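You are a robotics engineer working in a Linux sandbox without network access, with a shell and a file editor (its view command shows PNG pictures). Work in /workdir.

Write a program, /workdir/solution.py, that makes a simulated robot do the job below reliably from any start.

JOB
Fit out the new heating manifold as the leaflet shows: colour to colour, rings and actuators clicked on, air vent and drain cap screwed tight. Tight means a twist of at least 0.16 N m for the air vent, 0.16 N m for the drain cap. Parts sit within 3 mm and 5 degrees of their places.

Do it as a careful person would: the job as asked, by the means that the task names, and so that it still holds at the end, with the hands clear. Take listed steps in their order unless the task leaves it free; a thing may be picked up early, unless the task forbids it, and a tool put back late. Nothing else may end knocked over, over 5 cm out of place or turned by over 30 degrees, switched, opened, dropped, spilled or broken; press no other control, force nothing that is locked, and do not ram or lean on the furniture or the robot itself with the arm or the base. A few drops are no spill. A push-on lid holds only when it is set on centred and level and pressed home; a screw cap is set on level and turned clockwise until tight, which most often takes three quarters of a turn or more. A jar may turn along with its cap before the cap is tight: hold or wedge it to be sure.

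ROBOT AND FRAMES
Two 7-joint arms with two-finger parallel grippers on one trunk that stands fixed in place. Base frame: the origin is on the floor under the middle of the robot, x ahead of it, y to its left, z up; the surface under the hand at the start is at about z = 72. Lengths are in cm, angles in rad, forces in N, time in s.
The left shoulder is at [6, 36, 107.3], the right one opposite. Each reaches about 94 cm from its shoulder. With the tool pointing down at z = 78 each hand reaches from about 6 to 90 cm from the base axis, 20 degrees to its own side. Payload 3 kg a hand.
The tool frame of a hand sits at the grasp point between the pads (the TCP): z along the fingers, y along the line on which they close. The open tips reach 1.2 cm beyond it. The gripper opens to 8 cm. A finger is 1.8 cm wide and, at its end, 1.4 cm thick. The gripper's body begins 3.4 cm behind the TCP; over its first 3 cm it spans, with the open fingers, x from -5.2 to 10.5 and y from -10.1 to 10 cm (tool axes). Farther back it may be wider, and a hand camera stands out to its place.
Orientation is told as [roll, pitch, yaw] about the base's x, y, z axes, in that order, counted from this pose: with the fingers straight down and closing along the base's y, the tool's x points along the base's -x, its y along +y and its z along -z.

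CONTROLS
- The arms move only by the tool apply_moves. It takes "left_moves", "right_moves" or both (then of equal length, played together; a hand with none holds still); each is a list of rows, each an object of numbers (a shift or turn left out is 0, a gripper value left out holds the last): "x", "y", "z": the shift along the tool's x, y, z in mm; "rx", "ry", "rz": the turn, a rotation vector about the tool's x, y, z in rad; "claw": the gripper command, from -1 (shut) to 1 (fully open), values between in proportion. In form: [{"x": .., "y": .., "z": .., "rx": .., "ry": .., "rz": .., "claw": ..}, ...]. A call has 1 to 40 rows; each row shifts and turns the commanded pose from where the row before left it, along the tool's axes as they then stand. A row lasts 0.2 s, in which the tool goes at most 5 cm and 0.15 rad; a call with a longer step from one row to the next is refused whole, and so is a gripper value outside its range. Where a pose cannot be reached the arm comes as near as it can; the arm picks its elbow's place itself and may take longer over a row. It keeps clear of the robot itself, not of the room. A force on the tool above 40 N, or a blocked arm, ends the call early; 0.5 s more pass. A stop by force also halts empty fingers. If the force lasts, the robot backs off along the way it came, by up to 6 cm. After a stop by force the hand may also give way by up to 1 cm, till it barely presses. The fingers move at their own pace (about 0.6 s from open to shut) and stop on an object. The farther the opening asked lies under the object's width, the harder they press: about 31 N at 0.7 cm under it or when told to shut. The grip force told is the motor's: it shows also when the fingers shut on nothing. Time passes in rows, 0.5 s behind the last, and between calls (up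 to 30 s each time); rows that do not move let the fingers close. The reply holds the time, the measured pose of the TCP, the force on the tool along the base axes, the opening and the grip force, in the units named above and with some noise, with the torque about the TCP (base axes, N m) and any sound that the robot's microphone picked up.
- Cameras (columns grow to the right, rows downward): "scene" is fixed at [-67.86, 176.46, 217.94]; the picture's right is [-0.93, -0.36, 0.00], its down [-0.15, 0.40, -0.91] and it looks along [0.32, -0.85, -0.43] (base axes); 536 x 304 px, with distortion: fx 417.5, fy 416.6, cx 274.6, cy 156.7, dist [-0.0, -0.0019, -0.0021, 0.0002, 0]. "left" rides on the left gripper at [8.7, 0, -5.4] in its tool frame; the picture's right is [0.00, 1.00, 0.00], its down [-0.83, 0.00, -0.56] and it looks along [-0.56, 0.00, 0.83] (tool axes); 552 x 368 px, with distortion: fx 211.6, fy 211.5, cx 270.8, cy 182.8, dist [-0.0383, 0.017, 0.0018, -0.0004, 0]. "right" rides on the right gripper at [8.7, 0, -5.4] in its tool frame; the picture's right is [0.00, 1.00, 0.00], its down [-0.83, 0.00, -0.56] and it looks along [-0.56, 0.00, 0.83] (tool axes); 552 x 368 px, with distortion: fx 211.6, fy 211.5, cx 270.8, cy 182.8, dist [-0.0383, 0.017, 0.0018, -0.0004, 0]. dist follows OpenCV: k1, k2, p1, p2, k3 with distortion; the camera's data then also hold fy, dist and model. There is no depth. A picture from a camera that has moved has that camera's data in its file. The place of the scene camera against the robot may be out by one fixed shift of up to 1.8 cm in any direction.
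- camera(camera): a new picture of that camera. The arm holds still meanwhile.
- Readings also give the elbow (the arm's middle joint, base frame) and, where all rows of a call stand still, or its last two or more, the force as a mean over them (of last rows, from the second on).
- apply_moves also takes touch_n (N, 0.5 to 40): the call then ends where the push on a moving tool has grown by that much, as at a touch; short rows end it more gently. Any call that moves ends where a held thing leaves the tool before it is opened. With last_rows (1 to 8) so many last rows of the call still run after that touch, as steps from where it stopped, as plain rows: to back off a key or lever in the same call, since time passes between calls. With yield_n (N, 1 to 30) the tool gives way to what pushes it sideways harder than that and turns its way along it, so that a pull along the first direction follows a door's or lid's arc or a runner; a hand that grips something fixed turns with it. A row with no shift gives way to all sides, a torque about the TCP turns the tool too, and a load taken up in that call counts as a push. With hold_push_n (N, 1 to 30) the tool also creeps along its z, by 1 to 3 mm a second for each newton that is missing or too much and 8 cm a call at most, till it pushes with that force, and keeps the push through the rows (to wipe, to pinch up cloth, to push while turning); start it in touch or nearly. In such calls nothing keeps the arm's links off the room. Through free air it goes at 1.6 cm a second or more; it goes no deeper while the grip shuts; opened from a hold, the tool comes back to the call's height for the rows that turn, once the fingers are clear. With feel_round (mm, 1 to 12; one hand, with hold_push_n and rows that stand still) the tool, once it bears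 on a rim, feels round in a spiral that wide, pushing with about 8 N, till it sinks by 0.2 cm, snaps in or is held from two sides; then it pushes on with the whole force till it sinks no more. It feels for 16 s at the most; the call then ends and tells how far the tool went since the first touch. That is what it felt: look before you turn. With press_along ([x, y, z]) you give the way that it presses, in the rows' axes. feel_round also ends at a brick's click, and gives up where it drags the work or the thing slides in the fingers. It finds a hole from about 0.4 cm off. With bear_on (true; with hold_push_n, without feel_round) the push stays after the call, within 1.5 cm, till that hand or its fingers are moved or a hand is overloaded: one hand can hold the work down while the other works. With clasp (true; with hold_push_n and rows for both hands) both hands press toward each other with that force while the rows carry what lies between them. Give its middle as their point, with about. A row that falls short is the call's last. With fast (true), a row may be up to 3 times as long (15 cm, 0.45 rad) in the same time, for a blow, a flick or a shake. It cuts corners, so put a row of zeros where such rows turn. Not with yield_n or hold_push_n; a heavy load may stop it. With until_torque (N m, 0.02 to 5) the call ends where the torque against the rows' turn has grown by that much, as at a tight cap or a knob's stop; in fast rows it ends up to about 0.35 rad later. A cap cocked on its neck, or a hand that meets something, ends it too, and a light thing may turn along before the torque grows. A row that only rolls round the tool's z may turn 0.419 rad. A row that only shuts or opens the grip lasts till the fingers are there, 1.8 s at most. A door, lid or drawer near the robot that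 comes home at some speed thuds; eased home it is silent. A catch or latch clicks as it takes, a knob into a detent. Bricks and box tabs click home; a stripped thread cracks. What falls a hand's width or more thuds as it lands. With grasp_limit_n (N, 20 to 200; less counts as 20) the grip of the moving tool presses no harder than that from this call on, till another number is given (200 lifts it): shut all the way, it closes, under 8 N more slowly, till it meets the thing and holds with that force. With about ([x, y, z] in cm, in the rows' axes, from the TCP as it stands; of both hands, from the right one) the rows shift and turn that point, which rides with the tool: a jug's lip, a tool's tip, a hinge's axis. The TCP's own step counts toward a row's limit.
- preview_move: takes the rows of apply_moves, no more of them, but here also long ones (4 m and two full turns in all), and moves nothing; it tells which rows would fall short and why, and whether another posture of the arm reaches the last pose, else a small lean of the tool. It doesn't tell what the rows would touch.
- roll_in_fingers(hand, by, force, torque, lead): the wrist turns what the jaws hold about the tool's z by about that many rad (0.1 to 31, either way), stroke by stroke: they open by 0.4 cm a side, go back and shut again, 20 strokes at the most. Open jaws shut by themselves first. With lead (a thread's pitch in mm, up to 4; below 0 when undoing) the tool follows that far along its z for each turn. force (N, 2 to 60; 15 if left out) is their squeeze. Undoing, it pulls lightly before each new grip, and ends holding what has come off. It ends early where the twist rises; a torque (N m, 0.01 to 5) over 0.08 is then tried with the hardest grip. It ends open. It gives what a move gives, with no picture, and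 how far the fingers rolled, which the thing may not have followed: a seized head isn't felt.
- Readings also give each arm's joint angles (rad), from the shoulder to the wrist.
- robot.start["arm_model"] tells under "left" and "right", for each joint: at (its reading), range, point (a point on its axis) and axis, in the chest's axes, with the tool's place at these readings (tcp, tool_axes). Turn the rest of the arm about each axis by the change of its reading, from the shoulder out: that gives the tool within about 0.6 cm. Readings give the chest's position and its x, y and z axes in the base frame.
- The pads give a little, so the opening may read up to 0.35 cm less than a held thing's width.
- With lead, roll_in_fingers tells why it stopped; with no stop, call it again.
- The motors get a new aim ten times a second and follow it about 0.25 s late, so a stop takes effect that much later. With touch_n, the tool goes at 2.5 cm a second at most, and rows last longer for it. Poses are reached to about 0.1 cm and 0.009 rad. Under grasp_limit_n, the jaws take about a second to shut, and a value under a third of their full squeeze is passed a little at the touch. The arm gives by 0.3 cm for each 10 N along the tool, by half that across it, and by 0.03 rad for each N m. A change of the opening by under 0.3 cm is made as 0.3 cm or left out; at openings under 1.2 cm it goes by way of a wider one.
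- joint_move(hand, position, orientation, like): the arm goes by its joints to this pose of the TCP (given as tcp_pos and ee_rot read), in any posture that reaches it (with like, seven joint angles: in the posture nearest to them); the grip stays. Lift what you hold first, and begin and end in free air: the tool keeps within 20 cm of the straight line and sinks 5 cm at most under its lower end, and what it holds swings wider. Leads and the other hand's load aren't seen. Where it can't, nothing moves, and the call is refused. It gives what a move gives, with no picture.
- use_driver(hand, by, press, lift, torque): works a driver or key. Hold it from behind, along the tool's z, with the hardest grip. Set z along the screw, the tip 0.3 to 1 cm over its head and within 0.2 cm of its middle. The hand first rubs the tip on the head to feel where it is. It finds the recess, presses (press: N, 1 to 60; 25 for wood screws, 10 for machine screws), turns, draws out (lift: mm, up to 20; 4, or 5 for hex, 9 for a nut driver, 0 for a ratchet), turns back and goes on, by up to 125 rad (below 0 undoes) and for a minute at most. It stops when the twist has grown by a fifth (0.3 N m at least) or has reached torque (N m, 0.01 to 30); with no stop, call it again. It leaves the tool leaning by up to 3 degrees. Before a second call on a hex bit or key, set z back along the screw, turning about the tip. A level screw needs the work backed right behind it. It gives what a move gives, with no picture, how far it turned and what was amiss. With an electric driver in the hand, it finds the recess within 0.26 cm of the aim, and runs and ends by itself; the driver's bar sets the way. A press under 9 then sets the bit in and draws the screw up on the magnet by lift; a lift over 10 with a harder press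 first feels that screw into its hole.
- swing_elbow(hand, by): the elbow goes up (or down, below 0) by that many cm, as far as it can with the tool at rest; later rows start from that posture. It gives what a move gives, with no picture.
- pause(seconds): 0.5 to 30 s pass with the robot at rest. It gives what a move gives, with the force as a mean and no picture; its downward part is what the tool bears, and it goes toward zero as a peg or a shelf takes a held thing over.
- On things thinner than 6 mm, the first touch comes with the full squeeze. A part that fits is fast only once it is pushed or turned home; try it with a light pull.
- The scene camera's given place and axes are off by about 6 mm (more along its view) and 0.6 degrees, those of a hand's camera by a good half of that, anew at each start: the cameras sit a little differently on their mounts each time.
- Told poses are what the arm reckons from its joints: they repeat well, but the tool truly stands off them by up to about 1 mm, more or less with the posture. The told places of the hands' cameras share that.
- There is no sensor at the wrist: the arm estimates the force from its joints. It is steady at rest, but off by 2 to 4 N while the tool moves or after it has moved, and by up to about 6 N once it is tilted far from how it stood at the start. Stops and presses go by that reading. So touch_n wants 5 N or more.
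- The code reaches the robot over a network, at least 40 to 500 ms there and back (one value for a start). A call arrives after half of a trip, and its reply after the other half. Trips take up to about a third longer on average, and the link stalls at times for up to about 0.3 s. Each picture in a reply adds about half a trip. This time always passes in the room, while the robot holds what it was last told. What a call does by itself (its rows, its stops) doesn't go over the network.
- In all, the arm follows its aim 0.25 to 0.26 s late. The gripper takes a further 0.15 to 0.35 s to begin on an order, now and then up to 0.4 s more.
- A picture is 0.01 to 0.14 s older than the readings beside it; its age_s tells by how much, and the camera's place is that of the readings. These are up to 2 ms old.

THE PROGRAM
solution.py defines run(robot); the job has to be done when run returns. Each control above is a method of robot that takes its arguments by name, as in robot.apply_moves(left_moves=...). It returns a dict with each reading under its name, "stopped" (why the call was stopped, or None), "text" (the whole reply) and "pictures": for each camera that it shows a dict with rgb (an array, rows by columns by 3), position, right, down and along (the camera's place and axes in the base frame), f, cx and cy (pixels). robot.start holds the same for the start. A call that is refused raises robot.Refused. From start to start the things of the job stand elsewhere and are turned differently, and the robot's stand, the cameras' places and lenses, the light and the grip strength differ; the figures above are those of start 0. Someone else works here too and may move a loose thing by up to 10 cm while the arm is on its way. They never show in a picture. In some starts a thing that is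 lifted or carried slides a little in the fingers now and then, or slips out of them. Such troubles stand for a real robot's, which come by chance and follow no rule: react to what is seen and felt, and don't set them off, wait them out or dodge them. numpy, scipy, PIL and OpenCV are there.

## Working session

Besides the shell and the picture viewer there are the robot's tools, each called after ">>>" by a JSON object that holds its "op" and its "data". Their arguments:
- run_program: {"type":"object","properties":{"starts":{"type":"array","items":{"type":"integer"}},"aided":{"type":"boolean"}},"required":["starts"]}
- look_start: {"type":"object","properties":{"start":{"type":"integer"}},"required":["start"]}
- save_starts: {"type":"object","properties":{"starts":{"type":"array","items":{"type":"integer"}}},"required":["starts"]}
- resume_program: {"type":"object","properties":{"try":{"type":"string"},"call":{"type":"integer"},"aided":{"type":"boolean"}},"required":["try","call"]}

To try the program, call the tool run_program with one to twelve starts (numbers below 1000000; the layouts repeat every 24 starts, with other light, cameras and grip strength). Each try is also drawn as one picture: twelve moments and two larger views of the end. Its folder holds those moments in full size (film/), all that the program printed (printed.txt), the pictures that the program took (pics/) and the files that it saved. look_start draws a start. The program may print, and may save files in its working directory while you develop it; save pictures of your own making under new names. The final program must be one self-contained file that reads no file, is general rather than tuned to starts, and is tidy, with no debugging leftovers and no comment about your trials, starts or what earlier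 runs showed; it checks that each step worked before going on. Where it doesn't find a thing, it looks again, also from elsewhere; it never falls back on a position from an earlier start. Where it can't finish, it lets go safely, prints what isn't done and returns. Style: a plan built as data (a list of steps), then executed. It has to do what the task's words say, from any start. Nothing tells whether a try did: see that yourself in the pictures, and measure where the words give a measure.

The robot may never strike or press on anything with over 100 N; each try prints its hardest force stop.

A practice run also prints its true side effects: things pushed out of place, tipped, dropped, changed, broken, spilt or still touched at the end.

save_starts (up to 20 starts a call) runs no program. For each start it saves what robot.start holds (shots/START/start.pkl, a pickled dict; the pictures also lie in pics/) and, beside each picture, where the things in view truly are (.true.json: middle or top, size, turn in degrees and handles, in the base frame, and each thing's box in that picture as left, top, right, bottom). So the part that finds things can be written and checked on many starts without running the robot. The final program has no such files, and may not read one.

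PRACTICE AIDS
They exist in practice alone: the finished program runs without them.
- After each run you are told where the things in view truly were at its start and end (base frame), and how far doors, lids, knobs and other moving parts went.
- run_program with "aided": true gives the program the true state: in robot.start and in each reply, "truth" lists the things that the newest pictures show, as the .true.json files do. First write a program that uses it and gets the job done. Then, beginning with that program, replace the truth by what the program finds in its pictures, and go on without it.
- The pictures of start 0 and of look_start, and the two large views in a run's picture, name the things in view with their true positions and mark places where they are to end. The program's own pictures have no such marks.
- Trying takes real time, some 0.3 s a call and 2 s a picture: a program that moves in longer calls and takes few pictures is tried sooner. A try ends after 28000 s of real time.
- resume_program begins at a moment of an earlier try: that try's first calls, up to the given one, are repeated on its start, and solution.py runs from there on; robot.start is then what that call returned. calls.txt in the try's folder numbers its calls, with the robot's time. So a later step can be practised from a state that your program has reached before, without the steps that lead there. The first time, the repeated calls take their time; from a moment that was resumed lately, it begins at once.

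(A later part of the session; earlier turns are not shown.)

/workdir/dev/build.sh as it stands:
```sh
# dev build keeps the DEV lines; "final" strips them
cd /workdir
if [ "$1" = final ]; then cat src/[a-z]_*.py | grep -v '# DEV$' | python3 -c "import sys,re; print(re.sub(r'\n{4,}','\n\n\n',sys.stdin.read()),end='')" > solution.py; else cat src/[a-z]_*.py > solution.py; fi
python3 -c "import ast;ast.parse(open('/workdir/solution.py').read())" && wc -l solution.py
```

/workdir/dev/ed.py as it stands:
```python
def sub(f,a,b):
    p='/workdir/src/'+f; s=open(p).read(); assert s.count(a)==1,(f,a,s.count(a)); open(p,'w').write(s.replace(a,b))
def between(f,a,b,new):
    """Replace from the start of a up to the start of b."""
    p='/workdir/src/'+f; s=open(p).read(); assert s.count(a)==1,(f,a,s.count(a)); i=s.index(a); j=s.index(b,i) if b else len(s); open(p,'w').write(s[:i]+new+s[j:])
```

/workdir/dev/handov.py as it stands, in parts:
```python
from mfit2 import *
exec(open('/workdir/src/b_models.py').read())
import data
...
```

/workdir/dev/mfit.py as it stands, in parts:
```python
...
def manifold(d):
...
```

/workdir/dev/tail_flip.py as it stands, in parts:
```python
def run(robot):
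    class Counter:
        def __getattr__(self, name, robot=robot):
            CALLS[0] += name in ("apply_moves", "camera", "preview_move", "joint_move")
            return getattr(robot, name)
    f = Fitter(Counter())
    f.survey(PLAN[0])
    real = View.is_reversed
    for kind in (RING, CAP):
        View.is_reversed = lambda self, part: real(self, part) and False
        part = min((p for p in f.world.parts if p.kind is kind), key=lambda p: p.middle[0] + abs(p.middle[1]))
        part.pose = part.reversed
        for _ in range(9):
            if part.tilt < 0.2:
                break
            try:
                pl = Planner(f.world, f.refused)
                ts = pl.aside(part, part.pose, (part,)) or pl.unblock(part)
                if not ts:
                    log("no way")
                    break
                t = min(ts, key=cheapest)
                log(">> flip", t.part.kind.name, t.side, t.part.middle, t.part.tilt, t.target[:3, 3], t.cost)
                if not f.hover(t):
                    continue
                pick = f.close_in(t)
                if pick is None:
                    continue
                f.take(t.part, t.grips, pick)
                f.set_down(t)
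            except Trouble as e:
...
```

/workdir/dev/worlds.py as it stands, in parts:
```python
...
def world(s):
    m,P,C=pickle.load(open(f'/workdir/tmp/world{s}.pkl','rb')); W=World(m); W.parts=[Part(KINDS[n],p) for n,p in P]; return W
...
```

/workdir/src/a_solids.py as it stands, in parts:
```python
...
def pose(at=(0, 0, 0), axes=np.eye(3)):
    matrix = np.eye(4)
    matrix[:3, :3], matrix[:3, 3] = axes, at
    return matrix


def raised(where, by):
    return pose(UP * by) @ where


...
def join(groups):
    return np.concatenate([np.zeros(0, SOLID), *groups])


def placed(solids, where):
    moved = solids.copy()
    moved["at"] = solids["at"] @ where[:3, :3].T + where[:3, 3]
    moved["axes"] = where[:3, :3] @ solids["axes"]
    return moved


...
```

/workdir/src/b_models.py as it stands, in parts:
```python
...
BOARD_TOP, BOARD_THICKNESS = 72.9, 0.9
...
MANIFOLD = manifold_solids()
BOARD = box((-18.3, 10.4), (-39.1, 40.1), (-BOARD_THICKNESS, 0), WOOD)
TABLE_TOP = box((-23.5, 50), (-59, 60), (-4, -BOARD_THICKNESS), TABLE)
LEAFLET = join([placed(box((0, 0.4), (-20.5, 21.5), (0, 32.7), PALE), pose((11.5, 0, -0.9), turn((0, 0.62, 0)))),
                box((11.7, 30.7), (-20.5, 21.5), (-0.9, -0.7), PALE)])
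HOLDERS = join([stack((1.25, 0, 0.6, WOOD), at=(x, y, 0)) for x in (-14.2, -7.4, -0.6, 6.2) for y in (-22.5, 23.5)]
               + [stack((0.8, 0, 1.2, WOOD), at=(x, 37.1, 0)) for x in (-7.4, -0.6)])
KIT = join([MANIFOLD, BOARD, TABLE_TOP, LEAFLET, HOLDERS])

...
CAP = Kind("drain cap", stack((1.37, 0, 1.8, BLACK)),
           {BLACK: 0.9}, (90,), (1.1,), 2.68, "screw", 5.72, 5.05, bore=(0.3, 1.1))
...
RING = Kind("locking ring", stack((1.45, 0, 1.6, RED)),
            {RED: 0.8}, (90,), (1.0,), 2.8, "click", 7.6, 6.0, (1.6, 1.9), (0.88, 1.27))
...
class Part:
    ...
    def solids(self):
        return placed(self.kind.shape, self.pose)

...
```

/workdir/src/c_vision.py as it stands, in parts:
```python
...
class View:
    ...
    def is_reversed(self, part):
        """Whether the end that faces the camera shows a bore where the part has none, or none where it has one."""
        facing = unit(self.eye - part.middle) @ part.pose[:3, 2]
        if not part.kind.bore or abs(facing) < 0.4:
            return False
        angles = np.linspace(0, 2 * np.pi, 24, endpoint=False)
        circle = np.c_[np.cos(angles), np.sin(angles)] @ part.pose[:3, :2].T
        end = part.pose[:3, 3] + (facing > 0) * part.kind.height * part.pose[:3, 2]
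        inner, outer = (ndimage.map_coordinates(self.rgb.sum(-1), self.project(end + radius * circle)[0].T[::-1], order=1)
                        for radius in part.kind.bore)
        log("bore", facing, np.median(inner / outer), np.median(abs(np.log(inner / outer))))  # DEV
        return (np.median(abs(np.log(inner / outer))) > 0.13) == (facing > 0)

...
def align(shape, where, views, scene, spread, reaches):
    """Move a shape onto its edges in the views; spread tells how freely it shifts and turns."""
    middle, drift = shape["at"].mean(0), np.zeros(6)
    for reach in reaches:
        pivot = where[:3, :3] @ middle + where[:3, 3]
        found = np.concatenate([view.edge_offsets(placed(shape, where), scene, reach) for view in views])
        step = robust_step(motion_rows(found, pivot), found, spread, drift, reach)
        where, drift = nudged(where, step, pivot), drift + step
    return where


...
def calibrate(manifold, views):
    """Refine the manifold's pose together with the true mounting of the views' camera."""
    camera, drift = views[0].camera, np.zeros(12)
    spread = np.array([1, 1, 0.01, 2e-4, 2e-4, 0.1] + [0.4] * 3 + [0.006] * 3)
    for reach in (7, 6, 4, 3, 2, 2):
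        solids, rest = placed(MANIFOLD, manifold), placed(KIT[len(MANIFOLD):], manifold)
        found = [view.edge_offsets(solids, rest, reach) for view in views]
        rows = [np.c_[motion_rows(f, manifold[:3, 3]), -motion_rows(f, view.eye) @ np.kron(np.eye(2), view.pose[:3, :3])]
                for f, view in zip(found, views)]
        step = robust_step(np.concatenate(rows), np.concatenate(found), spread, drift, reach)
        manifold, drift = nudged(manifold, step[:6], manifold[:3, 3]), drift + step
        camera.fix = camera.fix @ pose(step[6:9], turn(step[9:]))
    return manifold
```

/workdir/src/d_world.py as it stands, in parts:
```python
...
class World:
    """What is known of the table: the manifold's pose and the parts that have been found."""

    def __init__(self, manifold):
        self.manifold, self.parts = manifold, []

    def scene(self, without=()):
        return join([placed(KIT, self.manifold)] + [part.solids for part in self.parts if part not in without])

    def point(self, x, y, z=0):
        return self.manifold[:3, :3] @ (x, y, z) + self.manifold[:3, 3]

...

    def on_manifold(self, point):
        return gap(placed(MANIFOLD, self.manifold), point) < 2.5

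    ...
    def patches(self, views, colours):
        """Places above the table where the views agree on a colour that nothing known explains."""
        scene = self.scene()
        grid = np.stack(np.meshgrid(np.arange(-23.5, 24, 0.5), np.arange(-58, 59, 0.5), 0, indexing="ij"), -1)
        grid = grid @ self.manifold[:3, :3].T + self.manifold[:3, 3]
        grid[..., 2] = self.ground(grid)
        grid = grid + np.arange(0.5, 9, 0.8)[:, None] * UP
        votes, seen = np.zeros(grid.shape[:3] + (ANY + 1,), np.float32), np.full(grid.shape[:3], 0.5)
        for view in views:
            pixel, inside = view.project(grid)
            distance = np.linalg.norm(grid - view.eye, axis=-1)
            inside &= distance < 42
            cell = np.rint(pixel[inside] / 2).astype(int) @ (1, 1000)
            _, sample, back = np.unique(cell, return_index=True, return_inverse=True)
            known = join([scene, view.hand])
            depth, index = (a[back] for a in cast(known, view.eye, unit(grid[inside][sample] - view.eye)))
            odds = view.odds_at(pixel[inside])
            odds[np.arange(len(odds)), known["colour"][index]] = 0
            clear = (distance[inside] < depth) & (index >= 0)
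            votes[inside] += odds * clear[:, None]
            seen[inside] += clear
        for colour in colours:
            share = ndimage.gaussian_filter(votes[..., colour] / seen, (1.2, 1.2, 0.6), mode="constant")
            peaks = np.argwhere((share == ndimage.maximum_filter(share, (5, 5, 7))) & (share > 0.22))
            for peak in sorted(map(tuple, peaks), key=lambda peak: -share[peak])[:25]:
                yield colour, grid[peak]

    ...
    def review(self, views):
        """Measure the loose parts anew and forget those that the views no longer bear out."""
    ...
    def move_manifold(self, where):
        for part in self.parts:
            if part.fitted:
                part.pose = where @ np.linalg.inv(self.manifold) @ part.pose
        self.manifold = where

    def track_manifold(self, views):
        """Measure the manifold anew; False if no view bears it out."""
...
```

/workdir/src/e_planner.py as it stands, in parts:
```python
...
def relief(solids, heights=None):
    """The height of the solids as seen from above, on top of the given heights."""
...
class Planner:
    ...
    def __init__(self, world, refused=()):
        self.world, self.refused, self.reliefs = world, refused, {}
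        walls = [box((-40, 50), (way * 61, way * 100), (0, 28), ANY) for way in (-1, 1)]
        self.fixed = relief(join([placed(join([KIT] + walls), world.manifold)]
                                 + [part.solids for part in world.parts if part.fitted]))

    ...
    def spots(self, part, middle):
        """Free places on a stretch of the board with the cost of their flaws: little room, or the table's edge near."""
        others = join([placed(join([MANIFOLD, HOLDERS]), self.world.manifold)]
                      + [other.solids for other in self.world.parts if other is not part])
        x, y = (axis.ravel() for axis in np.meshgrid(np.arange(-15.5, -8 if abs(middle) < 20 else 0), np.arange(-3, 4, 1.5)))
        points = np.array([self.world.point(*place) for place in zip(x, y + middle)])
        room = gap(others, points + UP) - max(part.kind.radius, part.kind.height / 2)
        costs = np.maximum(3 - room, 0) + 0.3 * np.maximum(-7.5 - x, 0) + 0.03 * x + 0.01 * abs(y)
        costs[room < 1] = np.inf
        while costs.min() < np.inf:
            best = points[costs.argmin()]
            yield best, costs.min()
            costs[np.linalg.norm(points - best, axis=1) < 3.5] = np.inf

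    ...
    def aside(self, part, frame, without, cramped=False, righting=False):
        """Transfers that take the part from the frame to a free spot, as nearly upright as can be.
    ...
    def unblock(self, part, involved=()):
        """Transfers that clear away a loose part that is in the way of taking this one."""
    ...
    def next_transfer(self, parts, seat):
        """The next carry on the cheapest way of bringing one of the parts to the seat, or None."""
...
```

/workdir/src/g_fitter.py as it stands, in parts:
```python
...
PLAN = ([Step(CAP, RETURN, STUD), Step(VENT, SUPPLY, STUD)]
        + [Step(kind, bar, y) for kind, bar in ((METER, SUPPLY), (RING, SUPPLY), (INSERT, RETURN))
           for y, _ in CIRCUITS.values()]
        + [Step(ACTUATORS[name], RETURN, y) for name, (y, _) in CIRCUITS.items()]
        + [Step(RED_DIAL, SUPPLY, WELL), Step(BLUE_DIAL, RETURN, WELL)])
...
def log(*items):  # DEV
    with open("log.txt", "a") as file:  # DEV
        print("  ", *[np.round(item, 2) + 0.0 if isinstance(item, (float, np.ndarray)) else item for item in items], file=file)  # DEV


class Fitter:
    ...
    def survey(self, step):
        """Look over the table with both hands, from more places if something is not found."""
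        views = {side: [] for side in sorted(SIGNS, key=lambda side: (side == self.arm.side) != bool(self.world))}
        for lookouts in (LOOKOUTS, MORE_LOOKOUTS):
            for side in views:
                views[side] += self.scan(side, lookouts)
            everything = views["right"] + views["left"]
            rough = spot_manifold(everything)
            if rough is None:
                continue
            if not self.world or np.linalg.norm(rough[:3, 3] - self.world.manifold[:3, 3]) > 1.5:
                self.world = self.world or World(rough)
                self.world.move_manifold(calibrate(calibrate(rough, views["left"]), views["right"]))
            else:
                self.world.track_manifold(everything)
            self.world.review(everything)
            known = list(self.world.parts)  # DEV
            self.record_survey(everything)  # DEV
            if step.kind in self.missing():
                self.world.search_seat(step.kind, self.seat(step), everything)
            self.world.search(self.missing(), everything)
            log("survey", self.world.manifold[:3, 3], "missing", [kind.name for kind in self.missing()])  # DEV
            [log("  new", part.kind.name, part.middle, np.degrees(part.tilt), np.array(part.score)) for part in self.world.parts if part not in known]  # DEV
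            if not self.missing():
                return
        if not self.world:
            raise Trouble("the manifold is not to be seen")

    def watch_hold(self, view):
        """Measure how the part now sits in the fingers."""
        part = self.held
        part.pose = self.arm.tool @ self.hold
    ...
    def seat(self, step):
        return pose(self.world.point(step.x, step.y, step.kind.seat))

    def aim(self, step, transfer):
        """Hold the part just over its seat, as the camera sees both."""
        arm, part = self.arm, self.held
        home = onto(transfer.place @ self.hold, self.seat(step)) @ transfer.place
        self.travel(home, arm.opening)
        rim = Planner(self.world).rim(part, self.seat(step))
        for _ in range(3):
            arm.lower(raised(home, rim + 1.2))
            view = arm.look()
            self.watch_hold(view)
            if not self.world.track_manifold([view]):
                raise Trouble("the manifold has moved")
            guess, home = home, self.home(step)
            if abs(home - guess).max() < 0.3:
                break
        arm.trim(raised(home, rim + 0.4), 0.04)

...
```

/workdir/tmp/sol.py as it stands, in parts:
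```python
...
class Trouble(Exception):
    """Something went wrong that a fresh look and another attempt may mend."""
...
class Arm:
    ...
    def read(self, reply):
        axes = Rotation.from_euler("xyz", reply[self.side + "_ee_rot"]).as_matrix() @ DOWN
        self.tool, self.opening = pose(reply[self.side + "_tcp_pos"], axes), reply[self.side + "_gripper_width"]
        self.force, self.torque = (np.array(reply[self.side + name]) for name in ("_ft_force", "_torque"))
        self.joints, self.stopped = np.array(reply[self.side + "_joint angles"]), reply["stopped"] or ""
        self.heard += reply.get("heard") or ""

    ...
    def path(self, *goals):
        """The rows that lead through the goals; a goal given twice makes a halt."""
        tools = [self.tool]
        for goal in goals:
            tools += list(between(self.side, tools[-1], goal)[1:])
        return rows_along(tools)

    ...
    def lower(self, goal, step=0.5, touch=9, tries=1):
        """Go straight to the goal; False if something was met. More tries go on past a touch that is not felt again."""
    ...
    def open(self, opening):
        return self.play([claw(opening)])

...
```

```bash
cd /workdir; python3 - <<'EOF'
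import sys; sys.path.insert(0,'dev')
from ed import *
sub('b_models.py','KIT = join([MANIFOLD, BOARD, TABLE_TOP, LEAFLET, HOLDERS])','BENCH = join([BOARD, TABLE_TOP, LEAFLET, HOLDERS])')
sub('c_vision.py','placed(KIT[len(MANIFOLD):], manifold)','placed(BENCH, manifold)')
sub('a_solids.py','''def raised(where, by):''','''def within(frame, points):
    """Points given in a frame's axes, in the base frame."""
    return points @ frame[:3, :3].T + frame[:3, 3]


def raised(where, by):''')
sub('a_solids.py','''    moved["at"] = solids["at"] @ where[:3, :3].T + where[:3, 3]
    moved["axes"] = where[:3, :3] @ solids["axes"]
''','''    moved["at"], moved["axes"] = within(where, solids["at"]), where[:3, :3] @ solids["axes"]
''')
between('d_world.py','''    """What is known of the table''','    def on_manifold','''    """What is known of the table: the poses of the board and the manifold, and the parts that have been found."""

    def __init__(self, manifold):
        self.board, self.manifold, self.parts = manifold, manifold, []

    def scene(self, without=()):
        return join([placed(MANIFOLD, self.manifold), placed(BENCH, self.board)]
                    + [part.solids for part in self.parts if part not in without])

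    def ground(self, points):
        """Height of the board, or of the table beside it, under the points."""
        local = within(np.linalg.inv(self.board), points) - BOARD["at"][0]
        return self.board[2, 3] - BOARD_THICKNESS * (abs(local[..., :2]) > BOARD["half"][0, :2]).any(-1)

''')
sub('d_world.py','''        grid = grid @ self.manifold[:3, :3].T + self.manifold[:3, 3]
''','''        grid = within(self.board, grid)
''')
sub('e_planner.py','''        self.fixed = relief(join([placed(join([KIT] + walls), world.manifold)]
                                 + [part.solids for part in world.parts if part.fitted]))''','''        self.fixed = relief(join([placed(join(walls), world.board),
                                  world.scene([part for part in world.parts if not part.fitted])]))''')
sub('e_planner.py','''        others = join([placed(join([MANIFOLD, HOLDERS]), self.world.manifold)]
''','''        others = join([placed(MANIFOLD, self.world.manifold), placed(HOLDERS, self.world.board)]
''')
sub('e_planner.py','''np.array([self.world.point(*place) for place in zip(x, y + middle)])''','''within(self.world.board, np.c_[x, y + middle, 0 * x])''')
sub('g_fitter.py','''pose(self.world.point(step.x, step.y, step.kind.seat))''','''pose(within(self.world.manifold, np.array([step.x, step.y, step.kind.seat])))''')
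between('g_fitter.py','''            if not self.world or np.linalg.norm(rough''','''            self.world.review(everything)''','''            if not self.world:
                self.world = World(calibrate(calibrate(rough, views["left"]), views["right"]))
            elif not self.world.track_manifold(everything):
                self.world.move_manifold(rough)
                self.world.track_manifold(everything)
''')
sub('g_fitter.py','''            arm.lower(raised(home, rim + 1.2))
''','''            if not arm.lower(raised(home, rim + 1.2), tries=3):
                raise Trouble("something stands over its seat")
''')
sub('c_vision.py','pivot = where[:3, :3] @ middle + where[:3, 3]','pivot = within(where, middle)')
sub('c_vision.py','> 0.13) == (facing > 0)','> 0.2) == (facing > 0)')
sub('c_vision.py','abs(facing) < 0.4','abs(facing) < 0.55')
s=open('dev/tail_flip.py').read()
s=s.replace('''                ts = pl.aside(part, part.pose, (part,)) or pl.unblock(part)
                if not ts:
                    log("no way")
                    break
                t = min(ts, key=cheapest)
''','''                t = pl.next_transfer([part], f.seat([s for s in PLAN if s.kind is kind][0]))
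                if not t:
                    log("no way")
                    break
''').replace("for kind in (RING, CAP):","for kind in (CAP,):")
open('dev/tail_flip.py','w').write(s)
EOF
grep -n 'point(' dev/*.py | head; cat dev/t5.py
```

```text
dev/t17.py:5:        part=[p for p in W.parts if p.kind is st.kind and not p.fitted][0]; part.pose=pose(W.point(st.x,st.y,st.kind.seat)); part.fitted=True
dev/t18.py:4:    part=[p for p in W.parts if p.kind is st.kind and not p.fitted][0]; part.pose=pose(W.point(st.x,st.y,st.kind.seat)); part.fitted=True
dev/t19.py:7:        part=[p for p in W.parts if p.kind is st.kind and not p.fitted][0]; seat=pose(W.point(st.x,st.y,st.kind.seat)); part.pose=seat; part.fitted=True
dev/t19.py:11:        part.pose=W.resting(kind,W.point(x,y),kind.height/2,np.radians(tilt),h)
dev/t2.py:8:        W.search_seat(st.kind,pose(W.point(st.x,st.y,st.kind.seat)),V["right"]+V["left"])
dev/t20.py:6:    print(i,r['what'],'man',r['manifold'][:3,3].round(2),'yaw',round(math.atan2(r['manifold'][1,0],r['manifold'][0,0]),3),'seat',W.point(4,7.5).round(2),'foot',e[:3,3].round(2),'axis',e[:3,2].round(3),'tool',r['tool'][:3,3].round(2))
dev/t5.py:8:        seat=pose(W.point(x,y,kind.seat))
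dev/t9.py:7:        part=[p for p in W.parts if p.kind is st.kind and not p.fitted][0]; seat=pose(W.point(st.x,st.y,st.kind.seat)); part.pose=seat; part.fitted=True
dev/t9.py:12:        part.pose=W.resting(kind,W.point(x,y),kind.height/2,np.radians(tilt),h)
from worlds import *
PORTS=[y for y,_ in CIRCUITS.values()]
PLAN=[(CAP,RETURN,STUD),(VENT,SUPPLY,STUD)]+[(k,x,y) for k,x in ((METER,SUPPLY),(RING,SUPPLY),(INSERT,RETURN)) for y in PORTS]+[(ACTUATORS[n],RETURN,y) for n,(y,_) in CIRCUITS.items()]+[(RED_DIAL,SUPPLY,WELL),(BLUE_DIAL,RETURN,WELL)]
def lean(T): return np.degrees(np.arccos(np.clip(-T[2,2],-1,1)))
def sim(s,verbose):
    W=world(s); n=0; t0=time.time(); notes=[]
    for kind,x,y in PLAN:
        seat=pose(W.point(x,y,kind.seat))
        for k in range(6):
            P=Planner(W); t=P.next_transfer([p for p in W.parts if p.kind is kind and not p.fitted],seat)
            if t is None: notes.append('NONE '+kind.name); break
            G=t.grips.tools[0]; n+=1
            line='%s %s %s c%.1f pick l%.0f sp%.1f place l%.0f sp%.1f roll %.1f w%.1f z%.1f'%(t.part.kind.name,t.side[0],'SEAT' if (t.way=='fit') else 'to %s t%.0f'%(t.target[:2,3].round(),np.degrees(Part(kind,t.target).tilt)),t.cost,lean(t.pick),posture(t.side,t.pick)[1],lean(t.place),posture(t.side,t.place)[1],posture(t.side,t.place)[2],t.grips.width,G[2,3])
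            if verbose: print('  ',line)
            elif ((t.way=='fit') and t.cost>5) or t.part.kind is not kind or Part(kind,t.target).tilt>.1 or t.cost>10: notes.append(line)
            t.part.pose=t.target; t.part.fitted=(t.way=='fit')
            if (t.way=='fit'): break
        else: notes.append('LOOP '+kind.name)
    print(s,'transfers',n,'%.0fs'%(time.time()-t0)); [print('    ',x) for x in notes]; sys.stdout.flush()
if __name__=='__main__':
    v=sys.argv[1]=='v'
    for s in map(int,sys.argv[1+v:]): sim(s,v)
```

```bash
cd /workdir; echo "World.point=lambda self,x,y,z=0: within(self.manifold,np.array([x,y,z]))" >> dev/lib.py; cat dev/worlds.py; bash dev/build.sh; cat dev/tail_flip.py >> solution.py; cd dev; OMP_NUM_THREADS=1 timeout 500 python3 t5.py 7
```

```text
from lib import *
KINDS={k.name:k for k in [CAP,VENT,METER,RING,INSERT,RED_DIAL,BLUE_DIAL,*ACTUATORS.values()]}
def world(s):
    m,P,C=pickle.load(open(f'/workdir/tmp/world{s}.pkl','rb')); W=World(m); W.parts=[Part(KINDS[n],p) for n,p in P]; return W
if __name__=='__main__':
    for s in data.STARTS:
        W=world(s); out=[]
        for p in W.parts:
            m=p.middle; sh=np.array([6,36*np.sign(m[1]-0)]); v=m[:2]-sh; r=np.linalg.norm(v); a=p.pose[:3,2]
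            rel=np.degrees((math.atan2(a[1],a[0])-math.atan2(v[1],v[0])+np.pi)%(2*np.pi)-np.pi)
            if p.tilt>.1: out.append('%s r%.0f z%.1f t%.0f h%.0f'%(p.kind.name.split()[-1][:4],r,m[2],np.degrees(p.tilt),rel))
            elif r>83: out.append('%s r%.0f z%.1f'%(p.kind.name.split()[-1][:4].upper(),r,m[2]))
        print(s,W.manifold[:2,3].round(1),'; '.join(out))
1684 solution.py
7 transfers 25 43s
     air vent r to [69. 12.] t90 c9.3 pick l15 sp3.4 place l0 sp2.8 roll -1.6 w5.1 z2.5
     yellow actuator r SEAT c5.2 pick l45 sp28.1 place l45 sp13.3 roll 1.0 w3.7 z4.7
```

>>> {"op": "run_program", "data": {"starts": [7,32]}}

```text
start 7: the program ran to its end; ended at 1982 s after 1188 calls; force stops 0; side effects: none; picture: runs/023_start7/film.png
truly, at the start (base frame, cm): valve insert middle [91.3, 24.4, 73.5], turned -46.0 degrees; flow meter middle [61.5, -14.0, 75.7], turned 93.0 degrees; valve insert middle [90.2, 19.7, 73.5], turned -172.0 degrees; flow meter middle [72.5, -30.3, 75.7], turned 78.0 degrees; valve insert middle [82.4, 16.3, 74.4], turned 7.0 degrees; flow meter middle [67.7, -28.7, 75.7], turned -36.0 degrees; valve insert middle [82.3, 21.0, 74.4], turned 167.0 degrees; flow meter middle [85.0, -28.0, 75.7], turned -90.0 degrees; blue thermometer middle [63.2, 34.6, 74.3], turned -110.0 degrees; red thermometer middle [77.6, 40.9, 73.4], turned 132.0 degrees; red actuator middle [78.2, -41.6, 75.5], turned -90.0 degrees; locking ring middle [74.1, 16.5, 73.7], turned -75.0 degrees; yellow actuator middle [62.6, -34.6, 74.8], turned -128.0 degrees; locking ring middle [71.4, 24.8, 73.7], turned -90.0 degrees; green actuator middle [85.0, -41.6, 75.5], turned -90.0 degrees; locking ring middle [68.7, 18.6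, 73.7], turned -130.0 degrees
truly, at the end (base frame, cm): flow meter middle [82.9, 1.8, 80.2], turned 124.0 degrees; flow meter middle [82.8, -8.1, 80.2], turned 93.0 degrees; flow meter middle [82.8, -13.2, 80.2], turned -37.0 degrees; flow meter middle [82.8, -3.1, 80.2], turned -105.0 degrees; blue thermometer middle [75.0, 7.9, 78.7], turned -125.0 degrees; red thermometer middle [82.9, 7.9, 78.7], turned 101.0 degrees; red actuator middle [74.9, 1.9, 80.6], turned -53.0 degrees; locking ring middle [82.9, 1.9, 79.7], turned -81.0 degrees; yellow actuator middle [74.8, -3.1, 80.6], turned -68.0 degrees; locking ring middle [82.8, -8.1, 79.7], turned -11.0 degrees; green actuator middle [74.8, -8.1, 80.6], turned -75.0 degrees; locking ring middle [82.8, -3.1, 79.7], turned -108.0 degrees; blue actuator middle [74.8, -13.1, 80.6], turned -129.0 degrees; locking ring middle [82.8, -13.1, 79.7], turned -132.0 degrees; air vent middle [82.7, -19.1, 80.5], turned -162.0 degrees; drain cap middle [74.7, -19.1, 78.8], turned -11.0 degrees
truly, parts that move: soap bar drawer slides from 0 (shut) to 270 (open) mm: 0 at the start, 0 to 0 on the way, 0 at the end
air vent: things have moved near the air vent
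flow meter: test: left unpressed
locking ring: test: left unpressed
valve insert: test: left unpressed
red actuator: test: left unpressed
red thermometer: test: left unpressed
left 0

start 32: the program ran to its end; ended at 2162 s after 1273 calls; force stops 0; side effects: none; picture: runs/023_start32/film.png
truly, at the start (base frame, cm): valve insert middle [64.6, 18.0, 74.4], turned -90.0 degrees; flow meter middle [60.9, -5.0, 75.7], turned 14.0 degrees; valve insert middle [82.7, 16.7, 74.4], turned -109.0 degrees; flow meter middle [71.4, -28.0, 75.7], turned -90.0 degrees; valve insert middle [77.7, 26.7, 74.4], turned -27.0 degrees; flow meter middle [78.2, -28.0, 75.7], turned -90.0 degrees; valve insert middle [91.4, 27.2, 73.5], turned -123.0 degrees; flow meter middle [85.0, -28.0, 75.7], turned -90.0 degrees; blue thermometer middle [65.9, 13.0, 74.3], turned -128.0 degrees; red thermometer middle [79.8, 40.1, 73.4], turned 28.0 degrees; red actuator middle [78.2, -41.6, 75.5], turned -90.0 degrees; locking ring middle [64.6, 24.8, 73.7], turned -90.0 degrees; yellow actuator middle [65.3, -36.3, 74.8], turned 41.0 degrees; locking ring middle [74.6, 20.3, 73.7], turned 34.0 degrees; green actuator middle [85.0, -41.6, 75.5], turned -90.0 degrees; locking ring middle [82.6, 23.7, 73.7], turned 73.0 degrees
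truly, at the end (base frame, cm): flow meter middle [82.9, 1.9, 80.2], turned 45.0 degrees; flow meter middle [82.8, -13.0, 80.2], turned -93.0 degrees; flow meter middle [82.8, -8.0, 80.2], turned -82.0 degrees; flow meter middle [82.8, -3.0, 80.2], turned -109.0 degrees; blue thermometer middle [75.0, 8.0, 78.7], turned -118.0 degrees; red thermometer middle [82.9, 8.0, 78.7], turned -2.0 degrees; red actuator middle [74.9, 2.0, 80.6], turned -57.0 degrees; locking ring middle [82.8, -3.1, 79.7], turned -61.0 degrees; yellow actuator middle [74.8, -3.0, 80.6], turned -150.0 degrees; locking ring middle [82.9, 1.9, 79.7], turned 80.0 degrees; green actuator middle [74.8, -8.0, 80.6], turned -67.0 degrees; locking ring middle [82.8, -8.1, 79.7], turned 147.0 degrees; blue actuator middle [74.8, -13.0, 80.6], turned -69.0 degrees; locking ring middle [82.8, -13.1, 79.7], turned -99.0 degrees; air vent middle [82.7, -19.1, 80.5], turned -137.0 degrees; drain cap middle [74.7, -19.0, 78.8], turned -27.0 degrees
drain cap: the arm did not get where it was sent 
drain cap: the arm did not get where it was sent 
drain cap: the arm did not get where it was sent 
air vent: the part slipped out of the fingers
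air vent: the fingers did not close on the air vent
flow meter: test: left unpressed
locking ring: test: left unpressed
valve insert: test: left unpressed
red actuator: test: left unpressed
red thermometer: test: left unpressed
left 0
```

```bash
cd /workdir; for s in 7 32; do grep -v '^     new' runs/023_start$s/log.txt | cut -c1-200 | grep -v 'stroke\|outline' | awk '/>> flow meter/{exit} {print}' | sed 's/ q \[.*//'; echo ======; done
```

```text
   on seat? drain cap [-0.66  0.15] 0.26
   survey [78.82 -5.48 72.9 ] missing []
   >> flip drain cap right [ 71.44 -34.8   73.8 ] 3.14 [67.32 -5.48 74.7 ] 10.27
   pick 0.78 0.85 shift [-0.05 -0.02  0.  ] tilt [0. 0. 0.]
   bore -0.82 1.0244474 0.039560333
   grip 2.71 of 2.68 off [-0.02 -0.02 -0.09] F [ 1.3 -2.6  0.1]
   hold 0.9 shift [0.02 0.02 0.1 ] tilt [0. 0.]
   down [0.01 0.01 0.03]  F [-0.2 -1.   0.5]
   >> flip drain cap right [67.32 -5.47 73.8 ] 3.14 [65.71 27.37 74.27] 13.82
   pick 0.91 0.93 shift [-0.04  0.02  0.  ] tilt [0. 0. 0.]
   bore -1.0 1.013136 0.046108626
   grip 2.71 of 2.68 off [ 0.03  0.01 -0.02] F [-0.1 -0.7 -0.8]
   hold 0 shift [-0.02  0.03  0.01] tilt [0. 0.]
   down [0.06 0.01 0.04]  F [-2.2 -1.2  0.7]
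   >> flip drain cap left [66.39 28.04 74.27] 1.57 [67.32  1.02 72.9 ] 6.81
   pick 0.67 0.89 shift [ 0.15 -0.25  0.  ] tilt [-0.01  0.01  0.  ]
   bore 0.85 0.042977106 3.1475282
   grip 2.71 of 2.68 off [-0.01  0.05  0.  ] F [-1.1 -2.1  0.3]
   hold 0.79 shift [-0.02  0.05 -0.01] tilt [0. 0.]
   down [-0.03 -0.05 -0.02]  F [ 0.7 -0.7 -1.2]
   bore 0.8 0.034777593 3.3588302
   bore 0.9 0.053081226 2.9369206
   bore 0.65 0.068396166 2.682533
   bore 0.81 0.13476883 2.0043278
   bore 0.95 0.08059809 2.5274706
   twisted left [ 0.72  0.46 -1.02  1.9   0.46  1.04 -0.5 ]
   untwisted [-0.19  0.26 -0.01  1.91  0.01  0.97 -0.21] 
   on seat? drain cap [-0.64  0.14] 0.33
   survey [78.84 -5.49 72.91] missing []
   >> drain cap right [67.39  0.99 73.8 ] fit [ 74.85 -19.    77.96] 0.85 lean 0.26 0.26 calls 113
   pick 0.77 0.87 shift [0.   0.07 0.  ] tilt [0. 0. 0.]
   bore 0.82 0.030084262 3.5037692
   >> drain cap right [67.39  1.06 73.8 ] set down [65.71 27.37 74.27] 13.57 lean 52.5 37.5 calls 118
   pick 0.86 0.95 shift [ 0.03 -0.08  0.  ] tilt [0. 0. 0.]
   bore -1.0 0.17505175 1.7446268
   grip 2.71 of 2.68 off [ 0.02  0.02 -0.01] F [-1.3 -1.8  0.7]
   hold 0 shift [-0.02  0.03  0.01] tilt [0. 0.]
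   down [ 0.04 -0.06 -0.02]  F [-0.4 -2.7  1.3]
   >> drain cap left [66.38 27.96 74.27] set down [67.32  1.02 72.9 ] 6.81 lean 37.5 52.5 calls 129
   twisted right [-1.16  0.48  1.07  1.9  -0.48  1.04  0.12]
   untwisted [-0.2   0.26  0.    1.92  0.    0.97 -0.2 ] 
   pick 0.76 0.89 shift [-0.09 -0.01  0.  ] tilt [0. 0. 0.]
   bore 0.86 1.0075774 0.03142363
   grip 2.71 of 2.68 off [-0.01 -0.02  0.09] F [-1.3 -0.6  0.9]
   hold 0.8 shift [0.04 0.06 0.04] tilt [0. 0.]
   down [-0.04  0.01  0.  ]  F [ 0.7 -0.6  1.1]
   >> drain cap right [67.28  1.03 73.8 ] fit [ 74.85 -19.    77.96] 0.84 lean 0.26 0.26 calls 147
   twisted left [ 0.85  0.6  -1.21  1.88  0.63  1.11 -0.6 ]
   untwisted [-0.18  0.26 -0.02  1.91  0.    0.98 -0.2 ] 
   pick 0.89 0.87 shift [ 0.02 -0.01  0.  ] tilt [0. 0. 0.]
   bore 0.82 1.0159798 0.062437817
   grip 2.67 of 2.68 off [ 0.04 -0.01 -0.02] F [-2.1 -0.8 -0.3]
   hold 0.94 shift [-0.04  0.01  0.06] tilt [0. 0.]
   touch 5.55 [0.   0.03] F [ 0.5 -1.5  0.6] 
   seated 0.88 proud -0.03
   >> air vent right [ 78.22 -32.7   74.38] set down [69.36 12.06 74.38] 9.01 lean 15.0 0.26 calls 235
   pick 0.92 0.66 shift [-0.05  0.04  0.  ] tilt [0.02 0.01 0.  ]
   grip 5.21 of 5.1 off [ 0.   -0.03  0.03] F [-0.6  0.1 -0.4]
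   hold 0.9 shift [-0.05  0.05 -0.05] tilt [0. 0.]
   down [ 0.   -0.01  0.04]  F [-0.4 -2.7  2.7]
   >> air vent left [67.33 10.5  74.38] set down [67.32 10.52 72.9 ] 5.88 lean 45.0 45.0 calls 249
   pick 0.9 0.64 shift [-0.51  0.81  0.  ] tilt [-0.03  0.04  0.  ]
   >> air vent left [66.82 11.32 74.38] set down [67.32 10.52 72.9 ] 5.89 lean 45.0 45.0 calls 254
   pick 0.92 0.57 shift [ 0.02 -0.04  0.  ] tilt [-0.01  0.01  0.  ]
   grip 2.97 of 3.0 off [0.03 0.01 0.03] F [ 1.4 -0.9  0.2]
   hold 0.82 shift [-0.11  0.06  0.06] tilt [0.   0.01]
   down [0.   0.04 0.09]  F [ 0.  -0.1  2.5]
   >> air vent right [67.32 10.57 75.45] fit [ 82.8  -19.05  77.95] 1.39 lean 7.5 7.5 calls 266
   twisted left [-1.22  0.56  1.17  1.88 -0.59  1.09  0.19]
   untwisted [-0.19  0.26  0.    1.91  0.    0.97 -0.19] 
   pick 0.91 0.69 shift [0.16 0.   0.  ] tilt [0. 0. 0.]
   gone locking ring [68.72 18.56 73.7 ] -6.84 6.99
   !! air vent things have moved near the air vent [67.29 10.47 80.94] calls 273
   survey [78.86 -5.52 72.91] missing []
   >> air vent right [67.51 10.43 75.45] fit [ 82.85 -19.02  77.96] 1.38 lean 7.5 7.5 calls 304
   pick 0.91 0.66 shift [-0.04  0.08  0.  ] tilt [0. 0. 0.]
   grip 2.97 of 3.0 off [-0.04  0.02  0.02] F [-0.1  0.2  1.5]
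   hold 0.47 shift [-0.04 -0.04  0.09] tilt [-0.01  0.01]
   touch 5.63 [-0.06  0.01] F [ 1.2 -0.4 -2.3] 
   seated 0.48 proud 0.07
======
   on seat? drain cap [-0.72  0.16] 0.22
   survey [78.88 -5.45 72.9 ] missing []
   >> flip drain cap right [ 72.79 -35.85  73.8 ] 3.14 [ 69.39 -22.95  74.7 ] 10.27
   pick 0.84 0.85 shift [-0.08 -0.03  0.  ] tilt [0. 0. 0.]
   bore -0.83 0.9952539 0.024015505
   grip 2.72 of 2.68 off [ 0.02 -0.06 -0.05] F [-0.7  1.1 -0.7]
   hold 0.93 shift [-0.02  0.06  0.08] tilt [0. 0.]
   down [-0.03  0.    0.01]  F [-0.1 -0.8  1.4]
   >> flip drain cap right [ 69.36 -22.95  73.8 ] 3.14 [ 65.53 -16.73  74.27] 21.33
   pick 0.8 0.95 shift [0.16 0.03 0.  ] tilt [0. 0. 0.]
   bore -0.59 0.98849404 0.09000426
   grip 2.68 of 2.68 off [0.05 0.01 0.  ] F [-1.2  0.5  0.9]
   short [ 65.52 -16.74  77.68] [ 67.21 -19.15  80.44] [ 0.51  0.75 -0.23  2.22  0.03 -0.57 -1.58]
   !! the arm did not get where it was sent 
   short [ 66.5  -20.18  77.68] [ 67.25 -19.2   80.51] [ 0.51  0.75 -0.22  2.22  0.03 -0.57 -1.72]
   short [ 62.5  -21.68  77.85] [ 67.15 -19.32  80.53] [ 0.52  0.75 -0.25  2.22 -0.01 -0.57 -1.78]
   short [ 62.54 -13.79  77.75] [ 66.8  -18.72  80.63] [ 0.48  0.74 -0.19  2.23  0.04 -0.58 -1.96]
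   hold 0.88 shift [0.18 0.   0.1 ] tilt [0. 0.]
   down [0.12 0.05 0.42]  F [-0.7  1.4 -2.1]
   >> flip drain cap right [67.5   7.6  74.68] 1.58 [ 64.26 -21.23  74.27] 9.13
   pick 0.74 0.85 shift [-0.13  0.49 -0.1 ] tilt [ 0.    0.01 -0.03]
   >> flip drain cap right [67.37  8.09 74.59] 1.6 [ 64.22 -13.13  74.27] 9.39
   pick 0.87 0.75 shift [-0.23  0.05 -0.08] tilt [ 0.01 -0.02 -0.03]
   grip 1.76 of 1.8 off [ 0.02  0.01 -0.05] F [-0.3  0.7 -1.9]
   hold 0.85 shift [ 0.   -0.02 -0.45] tilt [0. 0.]
   down [ 0.01 -0.05  0.04]  F [-1.6 -2.   3.2]
   >> flip drain cap right [ 63.4  -13.52  74.27] 1.57 [ 69.39 -22.95  72.9 ] 5.57
   pick 0.74 0.88 shift [-0.04  0.21  0.  ] tilt [0.   0.01 0.  ]
   bore 0.82 0.10320081 2.2733793
   grip 2.74 of 2.68 off [ 0.   -0.02  0.01] F [-0.8  0.9 -1. ]
   hold 0.88 shift [ 0.04 -0.05  0.07] tilt [0. 0.]
   down [-0.04  0.07 -0.01]  F [-0.9  0.2  1.5]
   bore 0.84 0.03004959 3.5175452
   bore 0.92 0.18581311 1.6830568
   bore 0.68 0.05772594 2.8541927
   bore 0.83 0.12931266 2.0456178
   bore 0.96 0.3693011 0.9964737
   twisted right [ 0.95  1.   -1.51  1.83  1.03  1.39 -0.81]
   untwisted [-0.2   0.26  0.    1.91  0.    0.98 -0.2 ] 
   on seat? drain cap [-0.72  0.17] 0.13
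   survey [78.88 -5.4  72.89] missing []
   >> drain cap right [ 69.38 -22.8   73.8 ] fit [ 74.89 -18.9   77.94] 0.35 lean 0.26 0.26 calls 139
   pick 0.71 0.88 shift [-0.09 -0.01  0.  ] tilt [0. 0. 0.]
   bore 0.83 0.15348639 1.8741548
   >> drain cap left [ 69.3  -22.81  73.8 ] set down [ 66.72 -19.35  74.27] 21.52 lean 52.5 37.5 calls 144
   pick 0.9 0.95 shift [0.02 0.04 0.  ] tilt [0. 0. 0.]
   bore -1.0 0.63820887 0.44909084
   grip 2.7 of 2.68 off [-0.04  0.04 -0.05] F [ 0.7  0.2 -0.5]
   hold 0.6 shift [0.06 0.04 0.01] tilt [0. 0.]
   down [0.01 0.   0.02]  F [0.1 0.9 2.5]
   >> drain cap left [ 67.4  -19.95  74.27] set down [68.28 29.45 74.27] 13.96 lean 45.0 45.0 calls 160
   pick 0.64 0.63 shift [-0.22  0.08  0.  ] tilt [0.01 0.01 0.  ]
   grip 2.72 of 2.68 off [-0.02  0.01  0.01] F [-0.5  0.6 -0.2]
   hold 0.7 shift [-0.04  0.08 -0.03] tilt [ 0.   -0.01]
   down [ 0.05 -0.04  0.03]  F [-0.3  0.5  3.6]
   >> drain cap left [67.44 29.51 74.27] set down [ 67.39 -19.95  72.9 ] 8.61 lean 37.5 52.5 calls 176
   pick 0.75 0.77 shift [-0.13  0.    0.  ] tilt [0. 0. 0.]
   bore 0.84 1.0775213 0.09280309
   grip 2.72 of 2.68 off [0.01 0.   0.04] F [0.1 1.  1.3]
   hold 0.71 shift [-0.01 -0.05 -0.06] tilt [0. 0.]
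   down [ 0.03 -0.01  0.03]  F [-0.4  1.9  2.7]
   >> drain cap right [ 67.41 -19.96  73.8 ] fit [ 74.89 -18.9   77.94] 0.36 lean 0.26 0.26 calls 190
   pick 0.8 0.92 shift [0.11 0.05 0.  ] tilt [0. 0. 0.]
   bore 0.83 1.001241 0.032151844
   grip 2.72 of 2.68 off [ 0.05 -0.07 -0.02] F [-0.3  0.2  0.5]
   hold 0.94 shift [-0.06  0.01  0.02] tilt [0. 0.]
   touch 5.55 [-0.04 -0.02] F [-1.2 -1.3  0.6] 
   seated 0.81 proud -0.06
   >> air vent right [ 82.19 -36.24  74.38] set down [ 65.86 -20.83  74.38] 9.84 lean 7.5 37.5 calls 278
   pick 0.93 0.61 shift [-0.09 -0.07  0.  ] tilt [ 0.01 -0.04  0.  ]
   grip 5.22 of 5.1 off [-0.01 -0.01 -0.03] F [-1.4  1.4 -0.1]
   !! air vent the part slipped out of the fingers [ 78.79 -33.45  81.75] calls 286
   on seat? air vent [-0.52  0.13] 0.06
   survey [78.84 -5.39 72.88] missing []
   >> air vent right [ 79.87 -34.64  74.38] set down [ 65.86 -20.83  74.38] 10.27 lean 0.26 45.0 calls 318
   pick 0.93 0.64 shift [ 0.   -0.04  0.  ] tilt [ 0.02 -0.03  0.  ]
   grip 5.24 of 5.1 off [ 0.    0.01 -0.01] F [-1.   0.7 -0.7]
   hold 0.93 shift [-0.02 -0.05  0.08] tilt [0. 0.]
   down [-0.05  0.02  0.11]  F [-0.8  0.7  0.1]
   >> air vent right [ 63.34 -21.43  74.38] set down [ 74.39 -34.45  72.9 ] 5.6 lean 52.5 37.5 calls 334
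   pick 0.94 0.74 shift [ 0.16 -0.19  0.  ] tilt [0. 0. 0.]
   no grip [0.11 0.   0.85] 
   !! air vent the fingers did not close on the air vent [ 62.4  -21.92  75.53] calls 343
   twisted right [-1.34  1.22  1.63  1.81 -1.21  1.55  0.47]
   untwisted [-0.2   0.27  0.    1.9   0.    0.98 -0.2 ] 
   on seat? air vent [-0.53  0.14] 0.14
   survey [78.85 -5.39 72.87] missing []
   >> air vent right [ 63.45 -21.54  74.38] set down [ 67.39 -21.45  72.9 ] 5.69 lean 45.0 45.0 calls 375
   pick 0.74 0.69 shift [0.03 0.06 0.  ] tilt [0.   0.02 0.  ]
   grip 2.98 of 3.0 off [ 0.   -0.05  0.05] F [-0.7  0.7 -1.5]
   hold 0.82 shift [-0.04 -0.02  0.08] tilt [ 0.01 -0.03]
   down [0.   0.02 0.07]  F [-0.2 -1.3  1.1]
   >> air vent right [ 67.39 -21.44  75.45] fit [ 82.82 -18.89  77.92] 0.86 lean 7.5 7.5 calls 388
   twisted right [ 0.95  1.07 -1.54  1.83  1.09  1.44 -0.83]
   untwisted [-0.18  0.27 -0.01  1.9   0.01  0.98 -0.21] 
   pick 0.9 0.71 shift [0.23 0.08 0.  ] tilt [0. 0. 0.]
   grip 3.0 of 3.0 off [ 0.06  0.07 -0.01] F [-0.6 -0.7 -1.2]
   hold 0.53 shift [-0.03 -0.13  0.07] tilt [-0.01  0.01]
   touch 5.65 [-0.03  0.05] F [-0.4  0.6 -1.6] 
   seated 0.62 proud 0.11
======
```

```bash
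cd /workdir; for s in 7 32; do grep -v '^     new' runs/023_start$s/log.txt | cut -c1-200 | grep -A9 'left unpressed' | grep -v 'outline\|survey\|^--'| sed 's/ q \[.*//'; echo ======; done
```

```text
   !! flow meter test: left unpressed [82.69  1.99 82.3 ] calls 411
   on seat? flow meter [0.25 0.85] -0.09
   >> flow meter left [82.83  1.86 80.06] push [82.84  1.88 77.31] 0.66 lean 22.5 22.5 calls 442
   press 0.0 load [ 1.1 -1.4 30.4] sent [-0.57  0.21 -2.35] 
   pushed 0.09 30.4 [-0.09  0.06]
   seated 0.29 proud -0.07
   >> flow meter right [ 85.07 -28.01  75.75] fit [82.76 -3.16 77.31] 1.46 lean 15.0 15.0 calls 464
   !! locking ring test: left unpressed [82.67  2.11 80.79] calls 574
   >> locking ring left [82.88  1.88 79.73] push [82.86  1.88 78.9 ] 4.55 lean 22.5 22.5 calls 605
   press -0.13 load [-1.9  1.  13.5] sent [-0.17  0.06 -1.25] snap
   pushed 0.04 13.5 [-0.03  0.03]
   seated 0.84 proud -0.01
   >> locking ring right [64.63 24.72 73.7 ] fit [82.82 -3.17 78.91] 4.05 lean 22.5 22.5 calls 622
   pick 0.83 0.96 shift [0.   0.04 0.  ] tilt [0. 0. 0.]
   !! valve insert test: left unpressed [74.85  2.01 81.03] calls 756
   on seat? valve insert [0.22 0.67] 0.82
   >> valve insert left [74.88  1.92 79.67] push [74.88  1.93 77.3 ] 0.12 lean 0.26 0.26 calls 787
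   press -0.84 load [-1.4  1.3 28.2] sent [-0.38  0.22 -2.7 ] 
   pushed -0.08 28.2 [0.01 0.04]
   seated 0.14 proud -0.06
   >> valve insert left [82.47 16.33 74.45] fit [74.77 -3.1  77.31] 1.42 lean 7.5 7.5 calls 811
   !! red actuator test: left unpressed [74.91  1.84 82.78] calls 965
   >> red actuator left [74.84  1.88 80.7 ] push [74.86  1.91 78.01] 0.2 lean 0.26 0.26 calls 996
   press -0.1 load [-1.2  0.7 16. ] sent [-0.19  0.09 -1.25] snap
   pushed 0.05 16.0 [ 0.09 -0.03]
   seated 0.85 proud -0.01
   >> yellow actuator right [ 62.57 -34.36  74.78] fit [74.77 -3.05 78.01] 4.85 lean 37.5 52.5 calls 1011
   pick 0.81 0.83 shift [-0.04  0.01  0.  ] tilt [0. 0. 0.]
   !! red thermometer test: left unpressed [82.84  8.01 81.3 ] calls 1109
   on seat? red thermometer [0.5  0.72] 0.09
   >> red thermometer left [82.88  7.91 78.79] push [82.9   7.89 77.3 ] 0.34 lean 15.0 15.0 calls 1140
   press -0.01 load [ 0.3  0.1 28.5] sent [-0.4   0.15 -2.2 ] 
   pushed 0.07 28.5 [-0.07  0.04]
   seated 0.41 proud 0.03
   >> blue thermometer left [63.22 34.57 74.3 ] fit [74.86  7.89 77.3 ] 0.88 lean 0.26 0.26 calls 1162
======
   !! flow meter test: left unpressed [82.6   2.26 82.44] calls 527
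   on seat? flow meter [0.18 0.7 ] -0.04
   >> flow meter left [82.9   2.07 80.08] push [82.89  2.05 77.27] 0.66 lean 22.5 22.5 calls 558
   press -0.05 load [-0.9  0.  28.9] sent [-0.7   0.36 -2.4 ] 
   pushed 0.0 28.9 [-0.4   0.17]
   seated 0.21 proud -0.03
   >> flow meter right [ 85.09 -27.93  75.75] fit [82.82 -2.93 77.28] 1.55 lean 15.0 15.0 calls 581
   !! locking ring test: left unpressed [82.5   2.32 80.56] calls 679
   twisted left [ 0.68  0.43 -0.97  1.9   0.41  1.03 -0.48]
   untwisted [-0.2   0.26  0.    1.92  0.    0.96 -0.2 ] 
   >> locking ring left [82.91  2.02 79.74] push [82.89  2.05 78.89] 2.04 lean 22.5 22.5 calls 711
   press -0.13 load [-2.7  2.3 17.7] sent [-0.25  0.11 -1.5 ] snap
   pushed -0.04 17.7 [-0.06  0.1 ]
   seated 0.84 proud -0.02
   !! valve insert test: left unpressed [74.93  2.17 81.19] calls 863
   on seat? valve insert [0.21 0.63] 0.78
   >> valve insert left [74.94  2.09 79.62] push [74.91  2.08 77.29] 0.12 lean 0.26 0.26 calls 894
   press -0.85 load [-1.9  0.2 29.5] sent [-0.53  0.17 -2.95] 
   pushed -0.13 29.5 [-0.02 -0.05]
   seated 0.13 proud 0.01
   >> valve insert left [82.81 16.89 74.45] fit [74.85 -2.84 77.3 ] 1.44 lean 7.5 7.5 calls 918
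   !! red actuator test: left unpressed [74.93  1.97 82.66] calls 1035
   >> red actuator left [74.89  2.07 80.65] push [74.91  2.08 78.  ] 0.2 lean 0.26 0.26 calls 1066
   press -0.17 load [-1.6  1.4 16.6] sent [-0.17  0.11 -1.25] snap
   pushed -0.05 16.6 [ 0.03 -0.02]
   seated 0.83 proud 0.05
   >> yellow actuator right [ 65.17 -36.    74.78] set down [ 74.39 -34.45  72.9 ] 7.46 lean 45.0 45.0 calls 1083
   pick 0.95 0.87 shift [-0.16 -0.01  0.  ] tilt [0. 0. 0.]
   !! red thermometer test: left unpressed [82.78  8.41 80.12] calls 1193
   >> red thermometer left [83.07  8.11 78.69] push [82.97  8.04 77.29] 0.34 lean 15.0 15.0 calls 1224
   press -0.01 load [-2.1  0.2 28.1] sent [-0.37  0.1  -2.1 ] 
   pushed 0.0 28.1 [ 0.02 -0.07]
   seated 0.41 proud 0.03
   >> blue thermometer left [65.98 13.15 74.3 ] fit [74.92  8.14 77.29] 0.31 lean 0.26 0.26 calls 1245
   pick 0.76 0.65 shift [0.03 0.01 0.  ] tilt [0. 0. 0.]
======
```

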